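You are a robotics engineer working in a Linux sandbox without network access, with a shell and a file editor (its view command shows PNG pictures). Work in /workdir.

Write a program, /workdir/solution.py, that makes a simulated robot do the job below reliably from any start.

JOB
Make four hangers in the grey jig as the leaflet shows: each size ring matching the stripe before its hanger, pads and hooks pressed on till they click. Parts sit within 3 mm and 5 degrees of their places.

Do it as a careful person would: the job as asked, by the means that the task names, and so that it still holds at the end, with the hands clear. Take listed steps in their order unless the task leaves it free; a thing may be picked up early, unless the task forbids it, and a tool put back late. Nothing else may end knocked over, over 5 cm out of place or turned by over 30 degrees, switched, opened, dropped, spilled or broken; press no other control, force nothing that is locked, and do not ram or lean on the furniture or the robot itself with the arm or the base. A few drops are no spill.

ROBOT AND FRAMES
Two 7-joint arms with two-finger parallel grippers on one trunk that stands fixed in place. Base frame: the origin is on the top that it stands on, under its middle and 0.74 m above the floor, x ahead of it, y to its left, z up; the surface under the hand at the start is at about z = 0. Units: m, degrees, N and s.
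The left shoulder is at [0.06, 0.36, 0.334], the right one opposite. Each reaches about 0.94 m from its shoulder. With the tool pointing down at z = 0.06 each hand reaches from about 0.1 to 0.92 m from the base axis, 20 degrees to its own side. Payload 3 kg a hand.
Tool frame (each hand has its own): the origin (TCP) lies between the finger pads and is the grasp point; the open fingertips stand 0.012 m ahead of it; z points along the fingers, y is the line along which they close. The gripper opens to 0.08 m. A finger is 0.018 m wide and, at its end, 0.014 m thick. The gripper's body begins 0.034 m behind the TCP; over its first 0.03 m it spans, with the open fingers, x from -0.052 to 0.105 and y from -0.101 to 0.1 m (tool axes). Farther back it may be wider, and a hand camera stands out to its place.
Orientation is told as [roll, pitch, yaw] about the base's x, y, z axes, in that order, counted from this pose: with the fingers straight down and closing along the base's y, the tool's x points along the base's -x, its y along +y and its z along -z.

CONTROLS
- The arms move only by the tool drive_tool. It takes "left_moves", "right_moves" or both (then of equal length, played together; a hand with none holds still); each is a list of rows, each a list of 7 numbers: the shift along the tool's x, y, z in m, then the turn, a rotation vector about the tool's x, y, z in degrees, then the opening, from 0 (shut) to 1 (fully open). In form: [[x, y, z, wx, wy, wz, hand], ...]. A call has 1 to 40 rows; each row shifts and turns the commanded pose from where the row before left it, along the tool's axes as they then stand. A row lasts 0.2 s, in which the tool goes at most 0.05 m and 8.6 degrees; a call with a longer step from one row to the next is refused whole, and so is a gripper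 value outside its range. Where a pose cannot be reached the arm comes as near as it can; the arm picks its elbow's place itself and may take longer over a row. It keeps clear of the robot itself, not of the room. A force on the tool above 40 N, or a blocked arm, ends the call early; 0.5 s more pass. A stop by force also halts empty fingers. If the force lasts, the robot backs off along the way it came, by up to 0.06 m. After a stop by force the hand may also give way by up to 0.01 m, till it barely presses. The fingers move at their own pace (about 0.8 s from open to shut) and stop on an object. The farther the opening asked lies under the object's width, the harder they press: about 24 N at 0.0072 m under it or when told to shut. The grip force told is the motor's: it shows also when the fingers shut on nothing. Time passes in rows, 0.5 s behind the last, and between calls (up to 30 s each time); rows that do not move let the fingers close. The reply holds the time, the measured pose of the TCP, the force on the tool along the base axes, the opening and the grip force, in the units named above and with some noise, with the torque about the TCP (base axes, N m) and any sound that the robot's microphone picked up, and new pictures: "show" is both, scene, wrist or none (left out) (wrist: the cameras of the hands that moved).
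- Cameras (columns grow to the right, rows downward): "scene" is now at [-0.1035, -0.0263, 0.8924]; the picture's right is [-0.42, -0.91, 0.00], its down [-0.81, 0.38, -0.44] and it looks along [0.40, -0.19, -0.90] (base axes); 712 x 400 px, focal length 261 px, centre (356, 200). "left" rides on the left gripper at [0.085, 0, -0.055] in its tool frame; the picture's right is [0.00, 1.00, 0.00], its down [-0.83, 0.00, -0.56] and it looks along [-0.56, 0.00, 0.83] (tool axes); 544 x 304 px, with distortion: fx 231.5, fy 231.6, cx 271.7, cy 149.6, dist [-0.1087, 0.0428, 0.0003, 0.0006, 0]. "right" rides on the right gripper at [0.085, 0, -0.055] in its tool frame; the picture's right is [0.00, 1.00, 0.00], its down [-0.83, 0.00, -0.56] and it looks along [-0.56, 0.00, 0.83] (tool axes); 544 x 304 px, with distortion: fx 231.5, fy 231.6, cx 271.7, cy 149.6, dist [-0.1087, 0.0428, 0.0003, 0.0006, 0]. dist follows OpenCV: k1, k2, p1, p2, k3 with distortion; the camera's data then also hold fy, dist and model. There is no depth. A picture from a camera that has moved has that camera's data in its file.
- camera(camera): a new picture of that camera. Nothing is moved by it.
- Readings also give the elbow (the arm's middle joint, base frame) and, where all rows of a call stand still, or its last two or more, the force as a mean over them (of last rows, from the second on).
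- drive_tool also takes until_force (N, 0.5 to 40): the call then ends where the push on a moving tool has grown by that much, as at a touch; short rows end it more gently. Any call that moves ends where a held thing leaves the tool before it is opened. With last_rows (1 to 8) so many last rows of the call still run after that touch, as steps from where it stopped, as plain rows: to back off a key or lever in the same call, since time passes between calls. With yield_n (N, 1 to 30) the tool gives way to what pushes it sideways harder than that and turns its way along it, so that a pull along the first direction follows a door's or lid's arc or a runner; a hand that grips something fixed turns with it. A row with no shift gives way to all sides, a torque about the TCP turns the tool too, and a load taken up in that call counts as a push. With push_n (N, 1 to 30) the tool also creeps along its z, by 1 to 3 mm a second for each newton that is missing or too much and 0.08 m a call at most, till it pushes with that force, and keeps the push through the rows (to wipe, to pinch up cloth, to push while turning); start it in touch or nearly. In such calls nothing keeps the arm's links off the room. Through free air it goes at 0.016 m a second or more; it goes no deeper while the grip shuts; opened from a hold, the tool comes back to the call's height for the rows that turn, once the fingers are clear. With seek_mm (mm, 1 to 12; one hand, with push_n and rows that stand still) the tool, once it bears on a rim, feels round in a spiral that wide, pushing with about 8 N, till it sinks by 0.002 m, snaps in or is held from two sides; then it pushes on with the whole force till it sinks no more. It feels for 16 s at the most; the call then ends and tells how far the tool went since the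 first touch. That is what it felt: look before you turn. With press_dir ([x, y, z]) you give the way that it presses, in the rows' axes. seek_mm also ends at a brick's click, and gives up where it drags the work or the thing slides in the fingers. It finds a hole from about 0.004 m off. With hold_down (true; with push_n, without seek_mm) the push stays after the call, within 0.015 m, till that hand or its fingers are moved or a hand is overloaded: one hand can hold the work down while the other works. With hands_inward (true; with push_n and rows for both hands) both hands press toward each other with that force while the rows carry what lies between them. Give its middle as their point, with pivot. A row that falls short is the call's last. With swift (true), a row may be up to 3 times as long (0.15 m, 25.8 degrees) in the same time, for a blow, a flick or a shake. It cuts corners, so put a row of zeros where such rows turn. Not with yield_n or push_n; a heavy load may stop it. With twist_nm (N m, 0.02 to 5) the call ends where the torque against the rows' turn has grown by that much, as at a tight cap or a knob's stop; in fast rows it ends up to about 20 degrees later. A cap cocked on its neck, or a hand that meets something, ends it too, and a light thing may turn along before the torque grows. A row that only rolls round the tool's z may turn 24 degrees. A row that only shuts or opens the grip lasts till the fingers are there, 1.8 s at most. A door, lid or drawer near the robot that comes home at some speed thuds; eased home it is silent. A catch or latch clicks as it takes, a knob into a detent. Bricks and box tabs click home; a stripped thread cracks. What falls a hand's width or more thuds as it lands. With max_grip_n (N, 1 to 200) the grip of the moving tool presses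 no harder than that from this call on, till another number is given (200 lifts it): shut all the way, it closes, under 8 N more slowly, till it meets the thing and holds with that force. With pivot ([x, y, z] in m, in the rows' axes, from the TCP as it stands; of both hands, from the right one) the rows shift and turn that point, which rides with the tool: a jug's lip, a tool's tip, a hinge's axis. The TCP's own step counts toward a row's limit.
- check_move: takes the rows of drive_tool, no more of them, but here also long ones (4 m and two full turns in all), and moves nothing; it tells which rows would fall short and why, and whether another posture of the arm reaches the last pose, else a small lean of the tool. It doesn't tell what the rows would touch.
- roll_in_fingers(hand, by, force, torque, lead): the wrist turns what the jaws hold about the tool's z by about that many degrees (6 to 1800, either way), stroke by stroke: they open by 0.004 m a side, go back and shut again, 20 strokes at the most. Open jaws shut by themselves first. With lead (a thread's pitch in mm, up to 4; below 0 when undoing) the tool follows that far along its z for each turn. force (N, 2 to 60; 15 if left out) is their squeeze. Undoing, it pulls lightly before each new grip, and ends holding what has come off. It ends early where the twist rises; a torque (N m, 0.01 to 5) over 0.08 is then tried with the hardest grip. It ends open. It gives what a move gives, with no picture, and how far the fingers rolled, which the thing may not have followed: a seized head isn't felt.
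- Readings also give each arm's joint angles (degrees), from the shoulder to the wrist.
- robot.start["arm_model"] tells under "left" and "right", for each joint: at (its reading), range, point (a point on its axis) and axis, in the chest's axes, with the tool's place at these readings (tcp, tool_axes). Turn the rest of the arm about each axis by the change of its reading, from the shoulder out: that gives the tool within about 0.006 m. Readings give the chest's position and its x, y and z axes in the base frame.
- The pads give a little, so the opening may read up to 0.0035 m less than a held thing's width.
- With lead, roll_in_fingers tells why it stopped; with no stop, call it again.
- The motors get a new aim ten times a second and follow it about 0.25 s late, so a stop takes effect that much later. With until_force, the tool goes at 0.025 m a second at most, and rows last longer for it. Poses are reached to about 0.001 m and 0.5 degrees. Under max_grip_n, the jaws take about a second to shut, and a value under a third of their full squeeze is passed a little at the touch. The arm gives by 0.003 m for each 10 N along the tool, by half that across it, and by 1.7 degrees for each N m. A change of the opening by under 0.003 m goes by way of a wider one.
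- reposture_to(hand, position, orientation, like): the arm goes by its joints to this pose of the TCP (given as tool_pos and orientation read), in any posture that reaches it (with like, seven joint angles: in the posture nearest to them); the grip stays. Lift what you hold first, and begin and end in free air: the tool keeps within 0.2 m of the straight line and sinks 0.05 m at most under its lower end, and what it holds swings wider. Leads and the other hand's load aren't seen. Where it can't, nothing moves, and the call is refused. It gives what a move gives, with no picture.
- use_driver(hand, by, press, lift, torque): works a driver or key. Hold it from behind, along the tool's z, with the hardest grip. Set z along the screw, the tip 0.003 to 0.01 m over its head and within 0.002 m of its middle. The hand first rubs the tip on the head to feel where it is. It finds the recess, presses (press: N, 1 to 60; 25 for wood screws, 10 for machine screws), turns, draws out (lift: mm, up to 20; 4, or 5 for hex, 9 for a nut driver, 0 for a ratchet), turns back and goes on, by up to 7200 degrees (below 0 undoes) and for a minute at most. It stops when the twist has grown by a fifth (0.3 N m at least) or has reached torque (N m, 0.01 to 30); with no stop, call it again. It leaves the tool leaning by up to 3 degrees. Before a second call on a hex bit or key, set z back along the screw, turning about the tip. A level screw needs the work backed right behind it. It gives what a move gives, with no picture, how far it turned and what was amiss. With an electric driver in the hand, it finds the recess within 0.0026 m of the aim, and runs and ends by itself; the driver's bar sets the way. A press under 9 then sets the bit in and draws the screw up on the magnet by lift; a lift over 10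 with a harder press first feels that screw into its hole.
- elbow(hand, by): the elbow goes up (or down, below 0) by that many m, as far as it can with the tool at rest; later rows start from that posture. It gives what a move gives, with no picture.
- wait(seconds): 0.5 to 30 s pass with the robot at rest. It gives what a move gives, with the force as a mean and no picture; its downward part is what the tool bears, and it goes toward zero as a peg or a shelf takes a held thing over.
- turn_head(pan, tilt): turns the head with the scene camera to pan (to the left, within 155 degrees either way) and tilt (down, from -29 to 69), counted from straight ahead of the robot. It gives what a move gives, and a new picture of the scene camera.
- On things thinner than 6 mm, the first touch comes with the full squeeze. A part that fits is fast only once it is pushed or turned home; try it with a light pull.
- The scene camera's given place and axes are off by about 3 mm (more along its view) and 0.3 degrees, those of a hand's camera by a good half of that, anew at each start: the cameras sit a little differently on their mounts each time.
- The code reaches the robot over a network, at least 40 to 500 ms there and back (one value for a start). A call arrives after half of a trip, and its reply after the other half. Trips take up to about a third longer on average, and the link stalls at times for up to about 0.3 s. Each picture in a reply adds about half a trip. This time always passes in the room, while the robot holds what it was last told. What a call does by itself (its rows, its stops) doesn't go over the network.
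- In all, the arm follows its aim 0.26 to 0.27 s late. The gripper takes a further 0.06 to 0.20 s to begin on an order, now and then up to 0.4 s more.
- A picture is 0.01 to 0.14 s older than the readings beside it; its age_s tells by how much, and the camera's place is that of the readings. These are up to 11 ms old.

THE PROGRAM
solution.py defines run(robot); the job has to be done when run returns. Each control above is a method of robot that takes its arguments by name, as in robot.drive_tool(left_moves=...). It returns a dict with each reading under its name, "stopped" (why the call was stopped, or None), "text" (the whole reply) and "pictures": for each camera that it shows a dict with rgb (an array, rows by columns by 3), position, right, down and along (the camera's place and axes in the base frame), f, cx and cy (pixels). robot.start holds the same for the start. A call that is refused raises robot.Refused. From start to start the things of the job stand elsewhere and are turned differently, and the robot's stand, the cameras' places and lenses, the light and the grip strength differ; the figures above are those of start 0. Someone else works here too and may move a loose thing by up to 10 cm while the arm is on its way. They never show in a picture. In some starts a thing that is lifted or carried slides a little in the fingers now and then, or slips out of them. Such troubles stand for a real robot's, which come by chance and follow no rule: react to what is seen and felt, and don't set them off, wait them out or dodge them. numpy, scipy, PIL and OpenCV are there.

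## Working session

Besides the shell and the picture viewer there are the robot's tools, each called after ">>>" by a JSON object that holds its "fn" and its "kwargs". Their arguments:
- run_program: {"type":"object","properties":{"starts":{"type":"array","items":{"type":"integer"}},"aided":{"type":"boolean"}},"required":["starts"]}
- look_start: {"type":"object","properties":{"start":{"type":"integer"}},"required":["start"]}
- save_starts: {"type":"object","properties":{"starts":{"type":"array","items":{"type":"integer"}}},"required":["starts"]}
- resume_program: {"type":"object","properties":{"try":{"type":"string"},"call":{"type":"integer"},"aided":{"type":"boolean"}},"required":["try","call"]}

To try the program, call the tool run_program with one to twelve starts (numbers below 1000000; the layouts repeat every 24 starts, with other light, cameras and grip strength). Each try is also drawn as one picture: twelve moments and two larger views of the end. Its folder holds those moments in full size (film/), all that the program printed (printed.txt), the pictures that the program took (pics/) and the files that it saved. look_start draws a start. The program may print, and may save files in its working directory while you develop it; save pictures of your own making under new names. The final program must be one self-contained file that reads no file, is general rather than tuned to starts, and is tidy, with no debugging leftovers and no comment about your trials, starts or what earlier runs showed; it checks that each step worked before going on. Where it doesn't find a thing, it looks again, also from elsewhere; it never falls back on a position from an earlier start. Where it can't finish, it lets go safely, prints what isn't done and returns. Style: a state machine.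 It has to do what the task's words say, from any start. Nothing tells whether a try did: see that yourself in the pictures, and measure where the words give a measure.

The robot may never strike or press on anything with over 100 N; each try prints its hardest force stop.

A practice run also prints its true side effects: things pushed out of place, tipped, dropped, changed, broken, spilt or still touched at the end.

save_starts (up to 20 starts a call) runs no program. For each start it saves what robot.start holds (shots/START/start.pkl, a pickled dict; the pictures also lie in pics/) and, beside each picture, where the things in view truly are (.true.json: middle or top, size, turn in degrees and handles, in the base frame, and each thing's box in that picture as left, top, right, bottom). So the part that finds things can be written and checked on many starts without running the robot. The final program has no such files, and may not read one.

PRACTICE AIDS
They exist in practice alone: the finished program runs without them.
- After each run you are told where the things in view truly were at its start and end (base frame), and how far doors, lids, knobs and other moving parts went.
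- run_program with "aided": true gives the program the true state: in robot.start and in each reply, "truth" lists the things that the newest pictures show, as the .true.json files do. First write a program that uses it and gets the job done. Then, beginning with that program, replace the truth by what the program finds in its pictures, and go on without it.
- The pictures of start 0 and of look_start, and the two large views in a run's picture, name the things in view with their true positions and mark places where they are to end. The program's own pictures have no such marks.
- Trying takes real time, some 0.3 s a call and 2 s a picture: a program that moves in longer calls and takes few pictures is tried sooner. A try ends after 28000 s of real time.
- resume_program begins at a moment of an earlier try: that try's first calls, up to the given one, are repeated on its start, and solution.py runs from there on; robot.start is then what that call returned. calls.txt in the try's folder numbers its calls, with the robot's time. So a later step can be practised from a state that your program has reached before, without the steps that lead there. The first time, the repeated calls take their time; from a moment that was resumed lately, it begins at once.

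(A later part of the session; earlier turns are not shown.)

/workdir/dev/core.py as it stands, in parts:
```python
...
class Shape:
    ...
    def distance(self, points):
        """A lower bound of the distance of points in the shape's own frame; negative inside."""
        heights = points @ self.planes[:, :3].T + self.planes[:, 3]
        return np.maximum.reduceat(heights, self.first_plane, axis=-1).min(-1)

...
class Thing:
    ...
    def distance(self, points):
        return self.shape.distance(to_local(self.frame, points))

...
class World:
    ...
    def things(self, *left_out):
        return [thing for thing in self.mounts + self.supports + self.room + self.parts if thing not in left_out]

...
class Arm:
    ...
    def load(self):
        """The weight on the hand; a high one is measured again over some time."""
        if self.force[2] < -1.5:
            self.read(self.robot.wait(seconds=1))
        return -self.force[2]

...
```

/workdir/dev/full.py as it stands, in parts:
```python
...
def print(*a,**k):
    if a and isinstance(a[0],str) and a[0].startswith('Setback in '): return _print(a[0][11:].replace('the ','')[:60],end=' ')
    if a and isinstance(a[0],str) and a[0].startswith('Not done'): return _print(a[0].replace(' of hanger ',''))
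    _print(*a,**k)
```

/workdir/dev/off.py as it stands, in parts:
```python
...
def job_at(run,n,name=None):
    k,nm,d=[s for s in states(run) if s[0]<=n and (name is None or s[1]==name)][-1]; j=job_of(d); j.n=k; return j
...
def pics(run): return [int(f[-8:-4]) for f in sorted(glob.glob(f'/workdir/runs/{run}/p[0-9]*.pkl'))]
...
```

View /workdir/runs/035_start95/film.png

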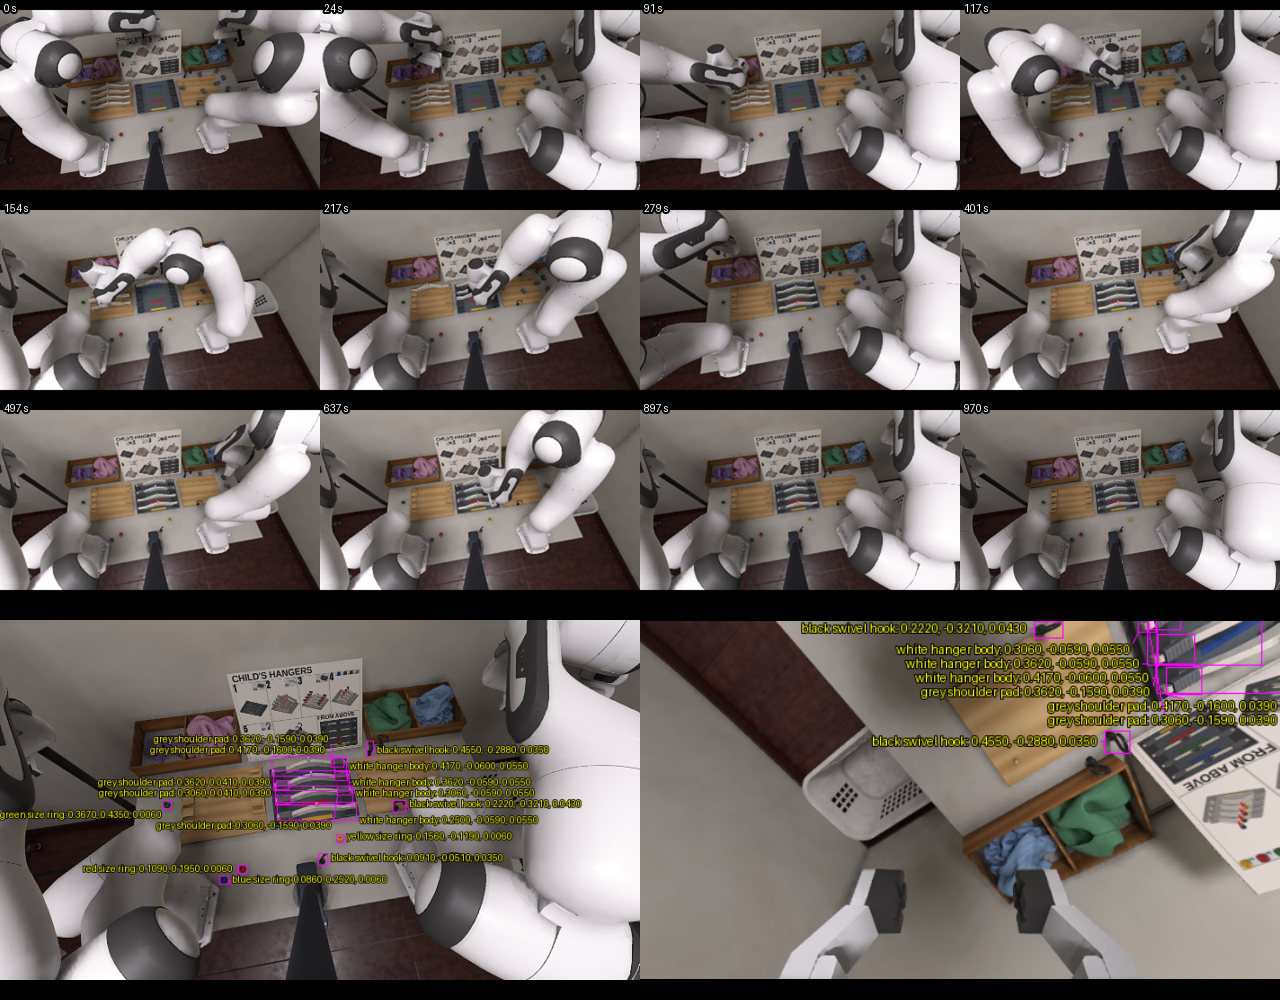

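```bash
cd /workdir/dev && export OMP_NUM_THREADS=1 OPENBLAS_NUM_THREADS=1; sed -n '/^388/,/^391/p' ../runs/035_start95/log.txt | grep -o "{'heard.*"; cat > q25.py <<'E'
from off import *
run='035_start95'; S=set()
for n in pics(run):
    if n>388:
        d=pickle.load(open(f'/workdir/runs/{run}/p{n:04d}.pkl','rb'))
        for t in d['truth']:
            if 'pad' in t['name'] and abs(t['centre'][2]-.039)>.002: S.add((n,*t['centre']))
print(sorted(S))
j=job_at('035_start74',0,'survey'); L,R=j.arms
balls=L.kinematics.balls(L.joints)[0]
for t in j.world.things():
    g=t.distance(balls[:,:3])-balls[:,3]; g[:6]=1
    if g.min()<.04: print(t.kind,g.min(),g.argmin(),balls[g.argmin()])
for s in sorted(os.listdir('/workdir/shots'),key=int):
    d=pickle.load(open(f'/workdir/shots/{s}/start.pkl','rb')); print(s,d['left_tool_pos'],d['right_tool_pos'],end=' | ')
E
python q25.py; sed -n 1,40p ../src/d_kin.py | grep -n "BALLS" -A3 | head -30
```

```text
{'heard': 'thud'} off8 [-53, -4, 7, 165, 48, 32, 38]
[(392, 0.278, -0.903, -0.725), (394, 0.278, -0.903, -0.725), (396, 0.278, -0.903, -0.725), (398, 0.278, -0.903, -0.725), (402, 0.278, -0.903, -0.725), (404, 0.278, -0.903, -0.725), (406, 0.278, -0.903, -0.725), (408, 0.278, -0.903, -0.725), (410, 0.278, -0.903, -0.725), (412, 0.278, -0.903, -0.725), (414, 0.278, -0.903, -0.725), (416, 0.278, -0.903, -0.725), (418, 0.278, -0.903, -0.725), (421, 0.278, -0.903, -0.725), (423, 0.278, -0.903, -0.725), (425, 0.278, -0.903, -0.725), (427, 0.278, -0.903, -0.725), (429, 0.278, -0.903, -0.725), (431, 0.278, -0.903, -0.725), (433, 0.278, -0.903, -0.725), (435, 0.278, -0.903, -0.725), (437, 0.278, -0.903, -0.725), (441, 0.278, -0.903, -0.725), (443, 0.278, -0.903, -0.725), (445, 0.278, -0.903, -0.725), (447, 0.278, -0.903, -0.725), (449, 0.278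, -0.903, -0.725), (451, 0.278, -0.903, -0.725), (455, 0.278, -0.903, -0.725), (459, 0.278, -0.903, -0.725), (463, 0.278, -0.903, -0.725), (465, 0.278, -0.903, -0.725), (467, 0.278, -0.903, -0.725), (469, 0.278, -0.903, -0.725), (471, 0.278, -0.903, -0.725), (473, 0.278, -0.903, -0.725), (475, 0.278, -0.903, -0.725), (477, 0.278, -0.903, -0.725), (479, 0.278, -0.903, -0.725), (483, 0.278, -0.903, -0.725), (485, 0.278, -0.903, -0.725), (487, 0.278, -0.903, -0.725), (489, 0.278, -0.903, -0.725), (491, 0.278, -0.903, -0.725), (493, 0.278, -0.903, -0.725), (495, 0.278, -0.903, -0.725), (497, 0.278, -0.903, -0.725), (499, 0.278, -0.903, -0.725), (502, 0.278, -0.903, -0.725), (504, 0.278, -0.903, -0.725), (506, 0.278, -0.903, -0.725), (508, 0.278, -0.903, -0.725), (510, 0.278, -0.903, -0.725), (512, 0.278, -0.903, -0.725), (514, 0.278, -0.903, -0.725), (516, 0.278, -0.903, -0.725), (518, 0.278, -0.903, -0.725)]
leaflet -0.008063077030202738 35 [ 0.579 -0.077  0.276  0.022]
wall -0.005738175172008062 22 [ 0.617 -0.032  0.336  0.026]
0 [0.5579, -0.0759, 0.3238] [0.3993, -0.5402, 0.2699] | 1 [0.5522, 0.3823, 0.2739] [0.4823, -0.0515, 0.3072] | 2 [0.5559, -0.0674, 0.2862] [0.388, -0.4751, 0.2786] | 3 [0.5373, -0.0178, 0.3114] [0.4251, -0.5255, 0.35] | 4 [0.5567, -0.0612, 0.2737] [0.3318, -0.4653, 0.3242] | 5 [0.5224, 0.1568, 0.3244] [0.5379, -0.2998, 0.2709] | 6 [0.5646, 0.0006, 0.2946] [0.3965, -0.3939, 0.3107] | 7 [0.527, 0.3161, 0.2555] [0.6299, -0.1679, 0.3426] | 8 [0.5266, 0.068, 0.3169] [0.4262, -0.3048, 0.2733] | 9 [0.5362, 0.4048, 0.2622] [0.5943, -0.181, 0.2483] | 10 [0.5893, 0.0036, 0.2574] [0.4831, -0.4144, 0.2806] | 11 [0.5907, 0.2543, 0.3471] [0.4724, -0.2323, 0.3028] | 12 [0.5899, 0.2294, 0.3348] [0.6159, -0.2117, 0.2626] | 13 [0.5342, 0.3566, 0.2663] [0.55, -0.0651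, 0.3117] | 14 [0.4734, 0.287, 0.347] [0.4492, -0.1832, 0.247] | 15 [0.5236, 0.3008, 0.2683] [0.4645, -0.1403, 0.3454] | 16 [0.6389, 0.0563, 0.2935] [0.4826, -0.4676, 0.2649] | 17 [0.5637, 0.3438, 0.2811] [0.4577, -0.1616, 0.2763] | 18 [0.3717, 0.3972, 0.2563] [0.6002, -0.0217, 0.2795] | 19 [0.5568, -0.0577, 0.2768] [0.3217, -0.467, 0.3375] | 20 [0.5687, 0.3691, 0.268] [0.5418, -0.1349, 0.2517] | 21 [0.516, 0.3376, 0.2714] [0.6296, -0.1802, 0.3465] | 22 [0.5876, 0.2068, 0.2802] [0.5882, -0.3076, 0.2665] | 23 [0.6048, 0.0125, 0.3377] [0.3953, -0.405, 0.3424] | 9:BALLS = np.array(
10-    [(0, 0, -0.07, 0, 0.06), (1, 0, 0, 0.07, 0.06), (1, 0, 0, 0, 0.06), (1, 0, -0.07, 0.04, 0.058),
11-     (1, 0, -0.14, 0, 0.06), (2, 0, 0, -0.1, 0.06), (2, 0.03, 0.04, -0.04, 0.055), (3, 0, 0, -0.055, 0.056),
12-     (3, 0, 0, 0.055, 0.056), (3, -0.06, 0.06, 0.02, 0.058),
--
19:UPPER_BALLS, FOREARM_BALLS, OUTER_BALLS, HAND_BALLS = slice(0, 6), slice(10, 14), slice(13, None), slice(19, None)
20:LINK_BALLS, MOVING_BALLS = slice(5, 19), slice(5, None)
21-
22-
23-def about_z(angles):
```

```bash
cd /workdir && wc -l src/*.py && cat src/z_job.py
```

```text
    18 src/a_head.py
   209 src/b_geom.py
   106 src/c_shapes.py
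   126 src/d_kin.py
    98 src/e_view.py
   109 src/f_world.py
    99 src/g_fit.py
   102 src/h_station.py
   360 src/i_parts.py
   335 src/m_arm.py
   373 src/n_plan.py
   438 src/z_job.py
  2373 total
# ------------------------------------------------------------------------------------------------------- the job

@dataclass
class Fitting:
    """How a kind of part goes into its seat: how deep, the force of a touch, and the pushes to try till it clicks."""
    depth: float
    touch: float
    presses: tuple = ()


FITTINGS = {"body": Fitting(0.011, 5), "pad": Fitting(0.015, 4, (15, 19, 24, 29)),
            "ring": Fitting(0.024, 3), "hook": Fitting(0.012, 3, (15, 19, 24))}
SURVEY_PLACES = ((-0.13, 0.1), (0.09, 0.1), (0.09, 0.3), (0.09, 0.5), (-0.13, 0.5), (-0.13, 0.3))
MOST_SETBACKS, MOST_SEARCHES = 60, 3


def leaflet_seats(jig, colours):
    """All seats in the leaflet's order: bodies, pads, rings, hooks. Hanger 1 is the farthest."""
    hangers = list(enumerate(zip(JIG_SLOTS[::-1], colours[::-1]), 1))
    return [Seat(f"{kind} of hanger {number}", (kind, colour if kind == "ring" else ""), jig @ slot @ place)
            for kind, places in (("body", [pose()]), ("pad", PAD_SEATS), ("ring", [RING_SEAT]), ("hook", [HOOK_SEAT]))
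            for number, (slot, colour) in hangers for place in places]


class Job:
    """The state machine. Each state is a method that returns the next state; a Trouble leads to the state recover."""

    def __init__(self, robot):
        self.robot = robot
        models = {side: Kinematics(side, robot.start) for side in ("left", "right")}
        self.world = World([model.shoulder for model in models.values()])
        self.arms = [Arm(robot, side, model, self.world) for side, model in models.items()]
        self.arms[0].other, self.arms[1].other = self.arms[::-1]
        self.seats, self.setbacks, self.tried_grasps, self.swept, self.searches = [], [], [], [], 0
        self.part = self.arm = self.grasp = self.picking = self.placing = None
        self.jig_was_pushed = False

    def run(self, state):
        while state:
            try:
                state = state()
            except Trouble as trouble:
                print(f"Setback in {state.__name__}: {trouble}")
                self.setbacks.append(self.part.middle if self.part else np.zeros(3))
                state = self.recover if len(self.setbacks) < MOST_SETBACKS else self.finish

    # What the states share.

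    @property
    def due_seats(self):
        """The open seats of the leaflet's first unfinished step."""
        empty = [seat for seat in self.seats if not seat.part]
        return [seat for seat in empty if seat.name[0] == empty[0].name[0]]

    def seats_for(self, part):
        return [seat for seat in self.due_seats if seat.name == part.name]

    def setbacks_at(self, part):
        return sum(1 for place in self.setbacks if norm((place - part.middle)[:2]) < 0.02)

    def arms_for(self, place):
        return sorted(self.arms, key=lambda arm: abs(norm((place - arm.kinematics.shoulder)[:2]) - 0.4))

    def jig_views(self, arm, height):
        """An arm's pictures of the jig from three sides."""
        arm.other.park()
        target, side = to_world(self.world.jig.frame, height * Z), np.sign(arm.kinematics.shoulder[1])
        return [view for yaw in (-90, -170, -10)
                for view in arm.view(target, (0.23, 0.3), yaws=side * yaw + np.array([0, -20, 20]), pitches=(15, 25, 34))]

    def table_views(self):
        """Each arm's pictures of the jig and of its own half of the table; from other sides with each search."""
        views, jig = [], self.world.jig.frame
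        for arm, side in zip(self.arms, (1, -1)):
            views += self.jig_views(arm, STRIPE_Z)
            yaws = side * (np.array([0, -30, 30]) + (0, -70, 70)[self.searches % 3])
            for x, y in SURVEY_PLACES:
                tries = (arm.view(to_world(jig, (x + ahead, side * y, 0)), (0.3,), yaws=yaws, pitches=(34, 45)[:1 + (x < 0)])
                         for ahead in (0, 0.04, 0.08))
                views += next(filter(None, tries), [])
        return views

    def close_view(self, part, views):
        """One more picture of a part, from another side than the given ones."""
        for arm in self.arms_for(part.middle):
            arm.other.park()
            found = arm.view(part.middle, (0.19, 0.23, 0.27), unlike=views, hidden_by=self.world.screens(part.middle, part))
            if found:
                return found
        return []

    def examine(self, sought):
        """Looks closely at a part from two sides, or from more till its pose is clear. Returns it as it is seen."""
        views = []
        for _ in range(4):
            views += self.close_view(sought, views)
            if len(views) > 1:
                update_parts(self.world, views[-3:], sought.middle)
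                near = [part for part in self.world.parts
                        if part.name == sought.name and not part.fitted and norm(part.middle - sought.middle) < 0.025]
                sought = min(near, key=lambda part: norm(part.middle - sought.middle), default=sought)
                if near and sought.certainty > (PERHAPS if sought.kind == "body" else SURE) and (sought.tilt < 5 or len(views) > 2):
                    break
        if len(views) < 2 or sought not in self.world.parts:
            raise Trouble(f"no {sought.kind} is to be seen where it was")
        return sought

    def goals(self, make_goals, places):
        """The goals of the chosen part for any grasp. They cost more for a grasp like one that has failed."""
        def goals_for(grasp):
            failures = sum(norm(bad.point - grasp.point) < 0.01 and np.trace(bad.tool[:3, :3].T @ grasp.tool[:3, :3]) > 2.9
                           for bad in self.tried_grasps)
            return [(cost + 2 * failures, tool, seat) for cost, tool, seat in make_goals(self.part, grasp, places)]
        return goals_for

    def adopt(self, plan):
        """Takes on a plan for the chosen part's transfer, if there is one."""
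        if plan:
            self.arm, self.grasp, self.picking, self.placing = plan
        return bool(plan)

    def turn_to(self, hindrance):
        """Chooses a part that is in the chosen part's way in its stead, if there is one that may yet be moved."""
        if not hindrance or self.setbacks_at(hindrance) > 3:
            return False
        self.setbacks.append(self.part.middle)
        self.part = hindrance
        return True

    @property
    def cornered(self):
        """The parts that lie too near an arm's column, as far as the chosen part can be used to slide them out."""
        return [part for part in self.world.parts if self.part.kind == "body" and part.kind != "body"
                and norm(self.world.off_columns(part.middle)) < CORNERED and self.setbacks_at(part) < 3]

    @property
    def stuck(self):
        """The cornered parts that no hand could take firmly, even with nothing in its way."""
        return [part for part in self.cornered if not can_take(self.arms, self.world.without(*self.world.loose_parts), part)]

    def strokes_for(self, parts, world, reaches=FULL_REACHES):
        return [stroke for part in parts for stroke in strokes(world, self.part, part, reaches)]

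    def check_hold(self, has_failed=False):
        """Makes sure that the part is still in the fingers, and takes note if it has swung or slid there."""
        arm, part = self.arm, self.part
        part.frame = arm.tool @ arm.hold
        if arm.width < 0.002:
            raise Trouble(f"the {part.kind} slipped out of the fingers")
        slid_far = arm.grip_has_changed
        in_doubt = has_failed or abs(arm.width - arm.held_width) > 0.00025
        if in_doubt or arm.width < 0.009:
            slides = np.arange(0, part.shape.radius / 3, 0.003) if in_doubt else [0]
            swings = np.arange(-3, 4) * (3 if part.kind == "body" else 6) if has_failed and part.kind != "pad" else [0]
            arm.take(part, inverse(arm.tool) @ seen_in_hand(part, arm.tool, arm.look(), slides, swings).frame)
        if slid_far:
            raise Trouble(f"the {part.kind} slid in the fingers")

    def check_jig(self):
        """Measures the jig again, as it stands loose, and moves the seats with it. Returns the pictures."""
        views, jig = self.jig_views(self.arms_for(self.world.jig.middle)[0], 0.05), self.world.jig.frame
        stripes, fitted = Thing("stripes", STRIPES, jig), [seat.part for seat in self.seats if seat.part]
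        fit(stripes, views, fitted, creases=False, **ON_THE_LEVEL)
        if edge_support(stripes, views, fitted) > 0.6:
            self.world.jig.frame = stripes.frame
            for rider in self.seats + fitted:
                rider.frame = stripes.frame @ inverse(jig) @ rider.frame
        self.jig_was_pushed = False
        return views

    def check_seat(self, seat, views):
        """Makes sure that a part which has no click sits in its seat, with a closer look where the views leave doubt."""
        if presence(seat.part, views, self.world) < 0.45:
            self.check_jig()
            views = self.close_view(seat.part, [])
            views += self.close_view(seat.part, views)
            if views and max(presence(seat.part, [view], self.world) for view in views) < 0.33:
                self.part, seat.part, self.part.fitted = seat.part, None, False
                raise Trouble(f"the {seat.label} is not in its place")

    def go_in(self, way):
        """From free air to just above a contact."""
        arm, frames = self.arm, way.frames[-2::-1]
        path = arm.kinematics.follow(arm.joints, frames)
        if path is None or arm.gaps(path, LINK_BALLS, arm.held, arm.hold).min() < 0 or not arm.can_glide(frames):
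            raise arm.bar(way.posture, "cannot reach down")
        arm.way_back = way.frames[-2:]
        arm.ease_to(frames[0])

    @property
    def goal(self):
        """The frame that the part is to have at the end of its transfer."""
        return self.placing.frames[0] @ self.grasp.hold

    # The states.

    def find_station(self):
        pictures = itertools.chain([self.robot.start["pictures"]["scene"]],
                                   (self.robot.turn_head(pan=pan, tilt=62)["pictures"]["scene"] for pan in (0, 40, -40)),
                                   (self.robot.camera(camera=arm.side)["pictures"][arm.side] for arm in self.arms))
        found = next(filter(None, (find_jig([View(picture, Lens())]) for picture in pictures)), None)
        if not found:
            return self.finish
        self.world.set_jig(found[0])
        self.world.room.append(Thing("wall", CLUTTER, found[0]))
        return self.survey

    def survey(self):
        """Measures the jig, the cameras and the boards, and finds the parts."""
        self.arms[0].park()
        views = self.table_views()
        found = find_jig([view for view in views if norm(view.eye - self.world.jig.middle) < 0.25])
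        jig = calibrate(found[0], views) if found else None
        if jig is None:
            self.searches += 1
            raise Trouble("the jig's stripes are not clear in the pictures")
        for arm in self.arms:
            balance_colours(jig, [view for view in views if view.lens is arm.lens])
        self.world.set_jig(jig)
        self.world.boards = find_boards(jig, views)
        self.seats = leaflet_seats(jig, found[1])
        update_parts(self.world, views)
        return self.choose

    def search(self):
        """Looks over the whole table again for parts that are missing."""
        self.searches += 1
        update_parts(self.world, self.table_views())
        return self.choose

    def choose(self):
        """Takes a part for the step that is due.

        Bodies that lean go first, as they may weigh on others; so do hooks that lie, while there is most room in the jig.
        """
        if not self.due_seats:
            return self.final_check
        parts = [part for part in self.world.parts if self.seats_for(part) and not part.fitted and self.setbacks_at(part) < 8]
        astray = self.part and self.world.missing(self.part.name) and not self.part.fitted
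        if not parts or astray and not self.searches:
            return self.search if self.searches < MOST_SEARCHES else self.finish
        self.part = min(parts, key=lambda part: self.setbacks_at(part) - part.certainty
                        - (part.kind in ("body", "hook")) * min(part.tilt, 40) / 30)
        return self.inspect

    def inspect(self):
        self.part = self.examine(self.part)
        return self.plan_sweep if self.cornered else self.plan

    def plan_sweep(self):
        """On its way to the jig a body frees the parts that a hand could hardly get at. For the last, room is made."""
        arms, world, body = self.arms_for(self.part.middle), self.world, self.part
        movable = [part for part in world.loose_parts if part.kind != "body" and part not in self.cornered]
        stuck = self.stuck if len(self.due_seats) == 1 else []
        for parts, reaches in ((self.cornered, FULL_REACHES), (stuck, SHORT_REACHES)):
            if self.adopt(plan_transfer(arms, world, body, self.goals(stroke_goals, self.strokes_for(parts, world, reaches)))):
                return self.pick
            goals = self.goals(stroke_goals, self.strokes_for(stuck, world.without(*movable), reaches))
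            if self.turn_to(in_the_way(arms, world, body, goals, movable)):
                return self.inspect
        return self.plan

    def plan(self):
        """Straight into a seat if that can be done. Else the part, or what is in its way, first goes to a free spot."""
        arms, world, part = self.arms_for(self.part.middle), self.world, self.part
        movable = world.without(part).loose_parts
        for ends, goals in ((2, self.goals(seat_goals, self.seats_for(part))), (1, self.goals(spot_goals, world.free_spots(part)))):
            if self.adopt(plan_transfer(arms, world, part, goals)):
                return self.pick
            if self.turn_to(in_the_way(arms, world, part, goals, movable, ends)):
                return self.inspect
        raise Trouble(f"there is no way to take the {part.kind}")

    def pick(self):
        """Grips the part, after a last look at it. A rough grasp is a light one, so that the part does not shoot out."""
        arm, part, grasp = self.arm, self.part, self.grasp
        arm.other.park()
        arm.travel(self.picking.posture)
        arm.set_fingers(self.picking.opening)
        self.go_in(self.picking)
        if presence(part, [arm.look()], self.world) < 0.28 - 0.15 * self.setbacks_at(part):
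            raise Trouble(f"the {part.kind} is not where it was")
        self.tried_grasps.append(grasp)
        arm.ease_to(grasp.tool)
        arm.set_fingers(0, 6 if grasp.rough else 200)
        if arm.width < 0.002 or not grasp.rough and abs(arm.width + 0.0008 - grasp.width) > 0.002:
            arm.set_fingers(self.picking.opening)
            raise Trouble(f"the fingers did not close on the {part.kind} as planned")
        error = inverse(arm.tool) @ grasp.tool
        arm.take(part, pose(error[:3, 3] * (X + Z), spin(spin_of(error) * Y)) @ grasp.hold)
        return self.lift

    def lift(self):
        """Lifts the part gently, so that nothing comes along with it. One that is jammed aslant is first set straight."""
        arm, part, above = self.arm, self.part, self.picking.frames[1]
        if not arm.feel([above], 3) and not arm.feel([above], 1.5) or arm.load() > 2.5:
            straight = pose(part.frame[:3, 3], settled(part, self.world).frame[:3, :3]) if part.tilt < 25 else part.frame
            low = straight @ inverse(arm.hold)
            arm.feel([self.grasp.tool, low], 12)
            arm.way_back = [pose(frame[:3, 3] + (low - self.grasp.tool)[:3, 3], low[:3, :3]) for frame in arm.way_back]
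            arm.feel([shifted(low, 0.025 * Z)], 8)
            if arm.load() > 2.5:
                arm.feel([low], 12)
                arm.let_go(self.picking.opening)
                raise Trouble(f"the {part.kind} is stuck")
        arm.withdraw()
        return self.carry

    def carry(self):
        if self.placing.stroke:
            self.setbacks.append(self.placing.stroke.part.middle)
        self.arm.travel(self.placing.posture)
        self.check_hold()
        self.go_in(self.placing)
        self.check_hold()
        return self.insert if self.placing.seat else self.sweep if self.placing.stroke else self.set_down

    def sweep(self):
        """Slides a cornered part out with the end of the held body."""
        arm, part = self.arm, self.placing.stroke.part
        end, start, _ = (frame @ inverse(arm.hold) for frame in self.placing.stroke.frames)
        arm.ease_to(start)
        arm.feel([end], 4)
        gone = (arm.tool - start)[:3, 3] * (X + Y)
        part.frame = shifted(part.frame, gone - RUN_UP * unit(gone))
        self.swept.append(part)
        arm.glide([start], 0.01)
        arm.withdraw()
        return self.replan

    def insert(self):
        """Lowers the part till it touches, feels for the way in if it bears on a rim, and pushes it home."""
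        arm, fitting, up = self.arm, FITTINGS[self.part.kind], self.goal[:3, 2]
        clicks = arm.clicks
        for spiral in (4, 6):
            home = self.goal @ inverse(arm.hold)
            start = shifted(home, (fitting.depth + 0.008) * up)
            down = (-up @ home[:3, :3]).tolist()
            arm.feel([start], 6)
            arm.feel([start, shifted(home, -0.005 * up)], fitting.touch, 0.002)
            if (arm.tool - home)[:3, 3] @ up > 0.0025:
                arm.stay(3, seek_mm=spiral, push_n=10, press_dir=down)
                self.jig_was_pushed |= spiral > 4 or norm((arm.tool - home)[:2, 3]) > 0.002
            is_in = (arm.tool - home)[:3, 3] @ up < 0.55 * fitting.depth
            for force in fitting.presses:
                if is_in and arm.clicks == clicks and not arm.grip_has_changed:
                    arm.stay(8, push_n=force, press_dir=down)
            if arm.clicks > clicks if fitting.presses else is_in:
                self.placing.seat.part, self.part.fitted, self.searches, self.world.reserved = self.part, True, 0, []
                return self.release
            arm.glide([shifted(arm.tool, (fitting.depth + 0.008) * up)], 0.005)
            self.check_hold(has_failed=True)
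        raise Trouble(f"the {self.placing.seat.label} did not go home")

    def set_down(self):
        down = self.goal @ inverse(self.arm.hold)
        self.arm.feel([shifted(down, 0.008 * Z)], 3)
        self.arm.feel([shifted(down, -0.004 * Z)], 2, 0.0008)
        self.setbacks.append(self.grasp.point)
        return self.release

    def release(self):
        arm, part = self.arm, self.part
        part.frame = self.goal if part.fitted else settled(replace(part, frame=arm.tool @ arm.hold), self.world).frame
        arm.let_go(self.placing.opening)
        arm.withdraw()
        if part.fitted and not FITTINGS[part.kind].presses:
            self.check_seat(self.placing.seat, [arm.look()])
        if self.jig_was_pushed:
            self.check_jig()
        return self.check_sweeps if self.swept and part.fitted else self.choose

    def check_sweeps(self):
        """Looks where the swept parts have got to. If one is stuck yet, the last body comes out of the jig again."""
        while self.swept:
            with suppress(Trouble):
                self.examine(self.swept.pop())
        if not self.seats_for(self.part) and self.stuck:
            self.placing.seat.part, self.part.fitted = None, False
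            return self.plan_sweep
        return self.choose

    def recover(self):
        """Brings the hands back to free air, and takes note if a part has been lost from one."""
        arm, part = self.arm, self.part
        if arm and arm.held:
            arm.read(self.robot.wait(seconds=2))
        if arm and arm.held and arm.width < 0.002:
            part.frame = arm.tool @ arm.hold
            at_goal = norm((part.frame - self.goal)[:2, 3]) < 0.005
            part.frame = self.goal if at_goal else settled(part, self.world).frame
            arm.let_go(self.placing.opening)
        for hand in self.arms:
            hand.withdraw()
        if arm and arm.held:
            return self.replan
        if part in self.world.parts and not part.fitted and self.setbacks_at(part) < 2:
            return self.inspect
        return self.choose if self.seats else self.survey

    def replan(self):
        """A new goal for a part that is still held: its seat by another way, or a place where it can be taken anew."""
        arm, part = self.arm, self.part
        self.check_hold()
        grasp = self.grasp = replace(self.grasp, tool=arm.tool, frame=arm.tool @ arm.hold)
        hopeful = (part.kind == "body" or arm.is_barred(self.placing.posture)) and self.setbacks_at(part) < 3
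        choices = [stroke_goals(part, grasp, self.strokes_for(self.cornered, self.world)),
                   seat_goals(part, grasp, self.seats_for(part)) * hopeful, spot_goals(part, grasp, self.world.free_spots(part))]
        placings = (plan_placing(arm, self.world, part, grasp, goals, arm.joints) for goals in choices)
        self.placing = next(filter(None, placings), self.picking)
        if not arm.is_barred(self.placing.posture):
            return self.carry
        arm.put_down()
        return self.inspect

    def final_check(self):
        """Looks at the finished hangers from three sides. All their other parts are locked to the bodies."""
        views = self.check_jig()
        for seat in self.seats:
            if seat.part.kind == "body":
                self.check_seat(seat, best_views(seat.part.middle, views, self.world.screens(seat.part.middle, seat.part)))
        return self.finish

    def finish(self):
        """Sets down what is still held, clears the hands and tells what is not done."""
        for arm in self.arms:
            with suppress(Trouble):
                if arm.held:
                    arm.put_down()
                arm.withdraw()
                arm.park()
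        undone = [seat.label for seat in self.seats if not seat.part] if self.seats else ["the jig was not found"]
        print("Not done: " + ", ".join(undone) if undone else "All four hangers are made.")


def run(robot):
    job = Job(robot)
    job.run(job.find_station)
```

```bash
cd /workdir && cat src/h_station.py
```

```text
# ------------------------------------------------------------------------------------------- finding the station

CELL = 0.003
ON_THE_LEVEL = {"shift_mm": (10, 10, 0.01), "turn_deg": (0.001, 0.001, 10)}


def ground_grid(low, high, height):
    xs, ys = np.arange(low[0], high[0], CELL), np.arange(low[1], high[1], CELL)
    return np.stack(np.meshgrid(xs, ys, height, indexing="ij"), axis=-1)[:, :, 0]


def mean_on(grid, views, images):
    """The mean of the pictures' values on a grid of points."""
    total, count = 0, 1e-3
    for view, image in zip(views, images):
        pixels = view.project(grid)
        free = sample(view.free, pixels).astype(np.float32)
        total, count = total + free * sample(image, pixels), count + free
    return total / count


def rectangle_mean(image, size, yaw, offset=0.0):
    """For each cell of a ground grid, the mean over a turned rectangle that lies offset along its own x."""
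    half = int((norm(size) / 2 + abs(offset)) / CELL) + 1
    cells = (np.indices((2 * half + 1,) * 2).transpose(1, 2, 0) - half) * CELL
    kernel = (abs(cells @ turn(Z, yaw)[:2, :2] - (offset, 0)) <= np.divide(size, 2)).all(-1)
    return cv2.filter2D(image, -1, (kernel / kernel.sum()).astype(np.float32), borderType=cv2.BORDER_CONSTANT)


def find_jig(views):
    """The jig's frame and its stripes' colours from near to far, or None."""
    grid = ground_grid((0.1, -0.6), (0.65, 0.6), STRIPE_Z)
    tints = [mean_on(grid, views, [tinted(view.chroma, hue, 0.22, 25) for view in views]) for hue in HUES.values()]
    best, found = 0.5, None
    for yaw in range(-15, 16, 3):
        stripes = np.array([[rectangle_mean(tint, (0.012, 0.1), yaw, x) - rectangle_mean(tint, (0.05, 0.1), yaw, x)
                             for tint in tints] for x in STRIPE_X]) / 0.7
        score = stripes.max(1).mean(0)
        i, j = np.unravel_index(score.argmax(), score.shape)
        colours = [list(HUES)[k] for k in stripes[:, :, i, j].argmax(1)]
        if score[i, j] > best and len(set(colours)) == 4:
            best, found = score[i, j], (pose(grid[i, j] * (1, 1, 0), turn(Z, yaw)), colours)
    return found


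def calibrate(frame, views):
    """Fits the jig's frame and the hand cameras' places on their mounts to the stripes. Returns the frame."""
    lenses = list({id(view.lens): view.lens for view in views}.values())
    stripes = Thing("stripes", STRIPES, frame)
    fit(stripes, views, creases=False, **ON_THE_LEVEL)
    frame = stripes.frame
    spreads = np.r_[0.01, 0.01, 0.05, np.tile(np.repeat([0.002, 0.004], 3), len(lenses))]

    def misfit(unknowns, matches):
        values = unknowns * spreads
        stripes.frame = frame @ pose((values[0], values[1], 0), spin(Z * values[2]))
        for lens, offset in zip(lenses, values[3:].reshape(-1, 6)):
            lens.offset = pose(offset[:3], spin(offset[3:]))
        return np.concatenate([0.3 * unknowns] + [
            clear * (((view.project(to_world(stripes.frame, edges.points)) - edges.pixels) * edges.normals).sum(1) - out)
            for view, edges, (out, clear) in matches])

    solution = np.zeros(len(spreads))
    for reach in (5, 4, 3, 2):
        seen = [(view, visible_edges(view, stripes, creases=False)) for view in views]
        found = [(view, edges, find_edges(view, edges, reach)) for view, edges in seen if len(edges.points)]
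        solution = least_squares(misfit, solution, args=(found,), loss="soft_l1", f_scale=0.3).x
        misfit(solution, found)
    return stripes.frame if edge_support(stripes, views) > 0.6 else None


def balance_colours(frame, views):
    """Sets a camera's cast by the grey table before the jig, and its vividness by the stripes."""
    def median_chroma(local):
        points = to_world(frame, local.reshape(-1, 3))
        return np.median(np.vstack([sample(view.chroma, view.project(points))[view.shows(points)] for view in views]), 0)

    lens = views[0].lens
    lens.cast = lens.cast + lens.vividness * median_chroma(ground_grid((-0.19, -0.2), (-0.13, 0.2), 0))
    lens.vividness *= float(np.mean([norm(median_chroma(ground_grid((x - 0.003, -0.04), (x + 0.004, 0.04), STRIPE_Z)))
                                     for x in STRIPE_X]))


def find_boards(jig, views):
    """The bodies' rack, left of the jig, and the board of the hooks and pads, right of it."""
    local = ground_grid(*TABLE_SPAN, BOARD_TOP)
    wood = mean_on(to_world(jig, local), views, [tinted(view.chroma, 38, 0.3, 20) for view in views])
    boards = []
    for kind, shape, side in (("rack", RACK, 1), ("board", BOARD, -1)):
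        plate, plates = Shape(shape.pieces[:1], 8), []
        for yaw in range(-15, 16, 3):
            scores = rectangle_mean(wood * (side * local[..., 1] > 0), 2 * shape.half[:2], yaw)
            best = np.unravel_index(scores.argmax(), scores.shape)
            plates.append((scores[best], Thing(kind, plate, jig @ pose(local[best] * (1, 1, 0), turn(Z, yaw)))))
        plates = [thing for score, thing in sorted(plates, key=lambda pair: -pair[0])[:5] if score > 0.3]
        for thing in plates:
            fit(thing, views, reaches=(14, 10, 8, 6, 4, 3), creases=False, **ON_THE_LEVEL)
        if plates:
            boards.append(Thing(kind, shape, max(plates, key=lambda thing: edge_support(thing, views)).frame, 0.001))
    return boards
```

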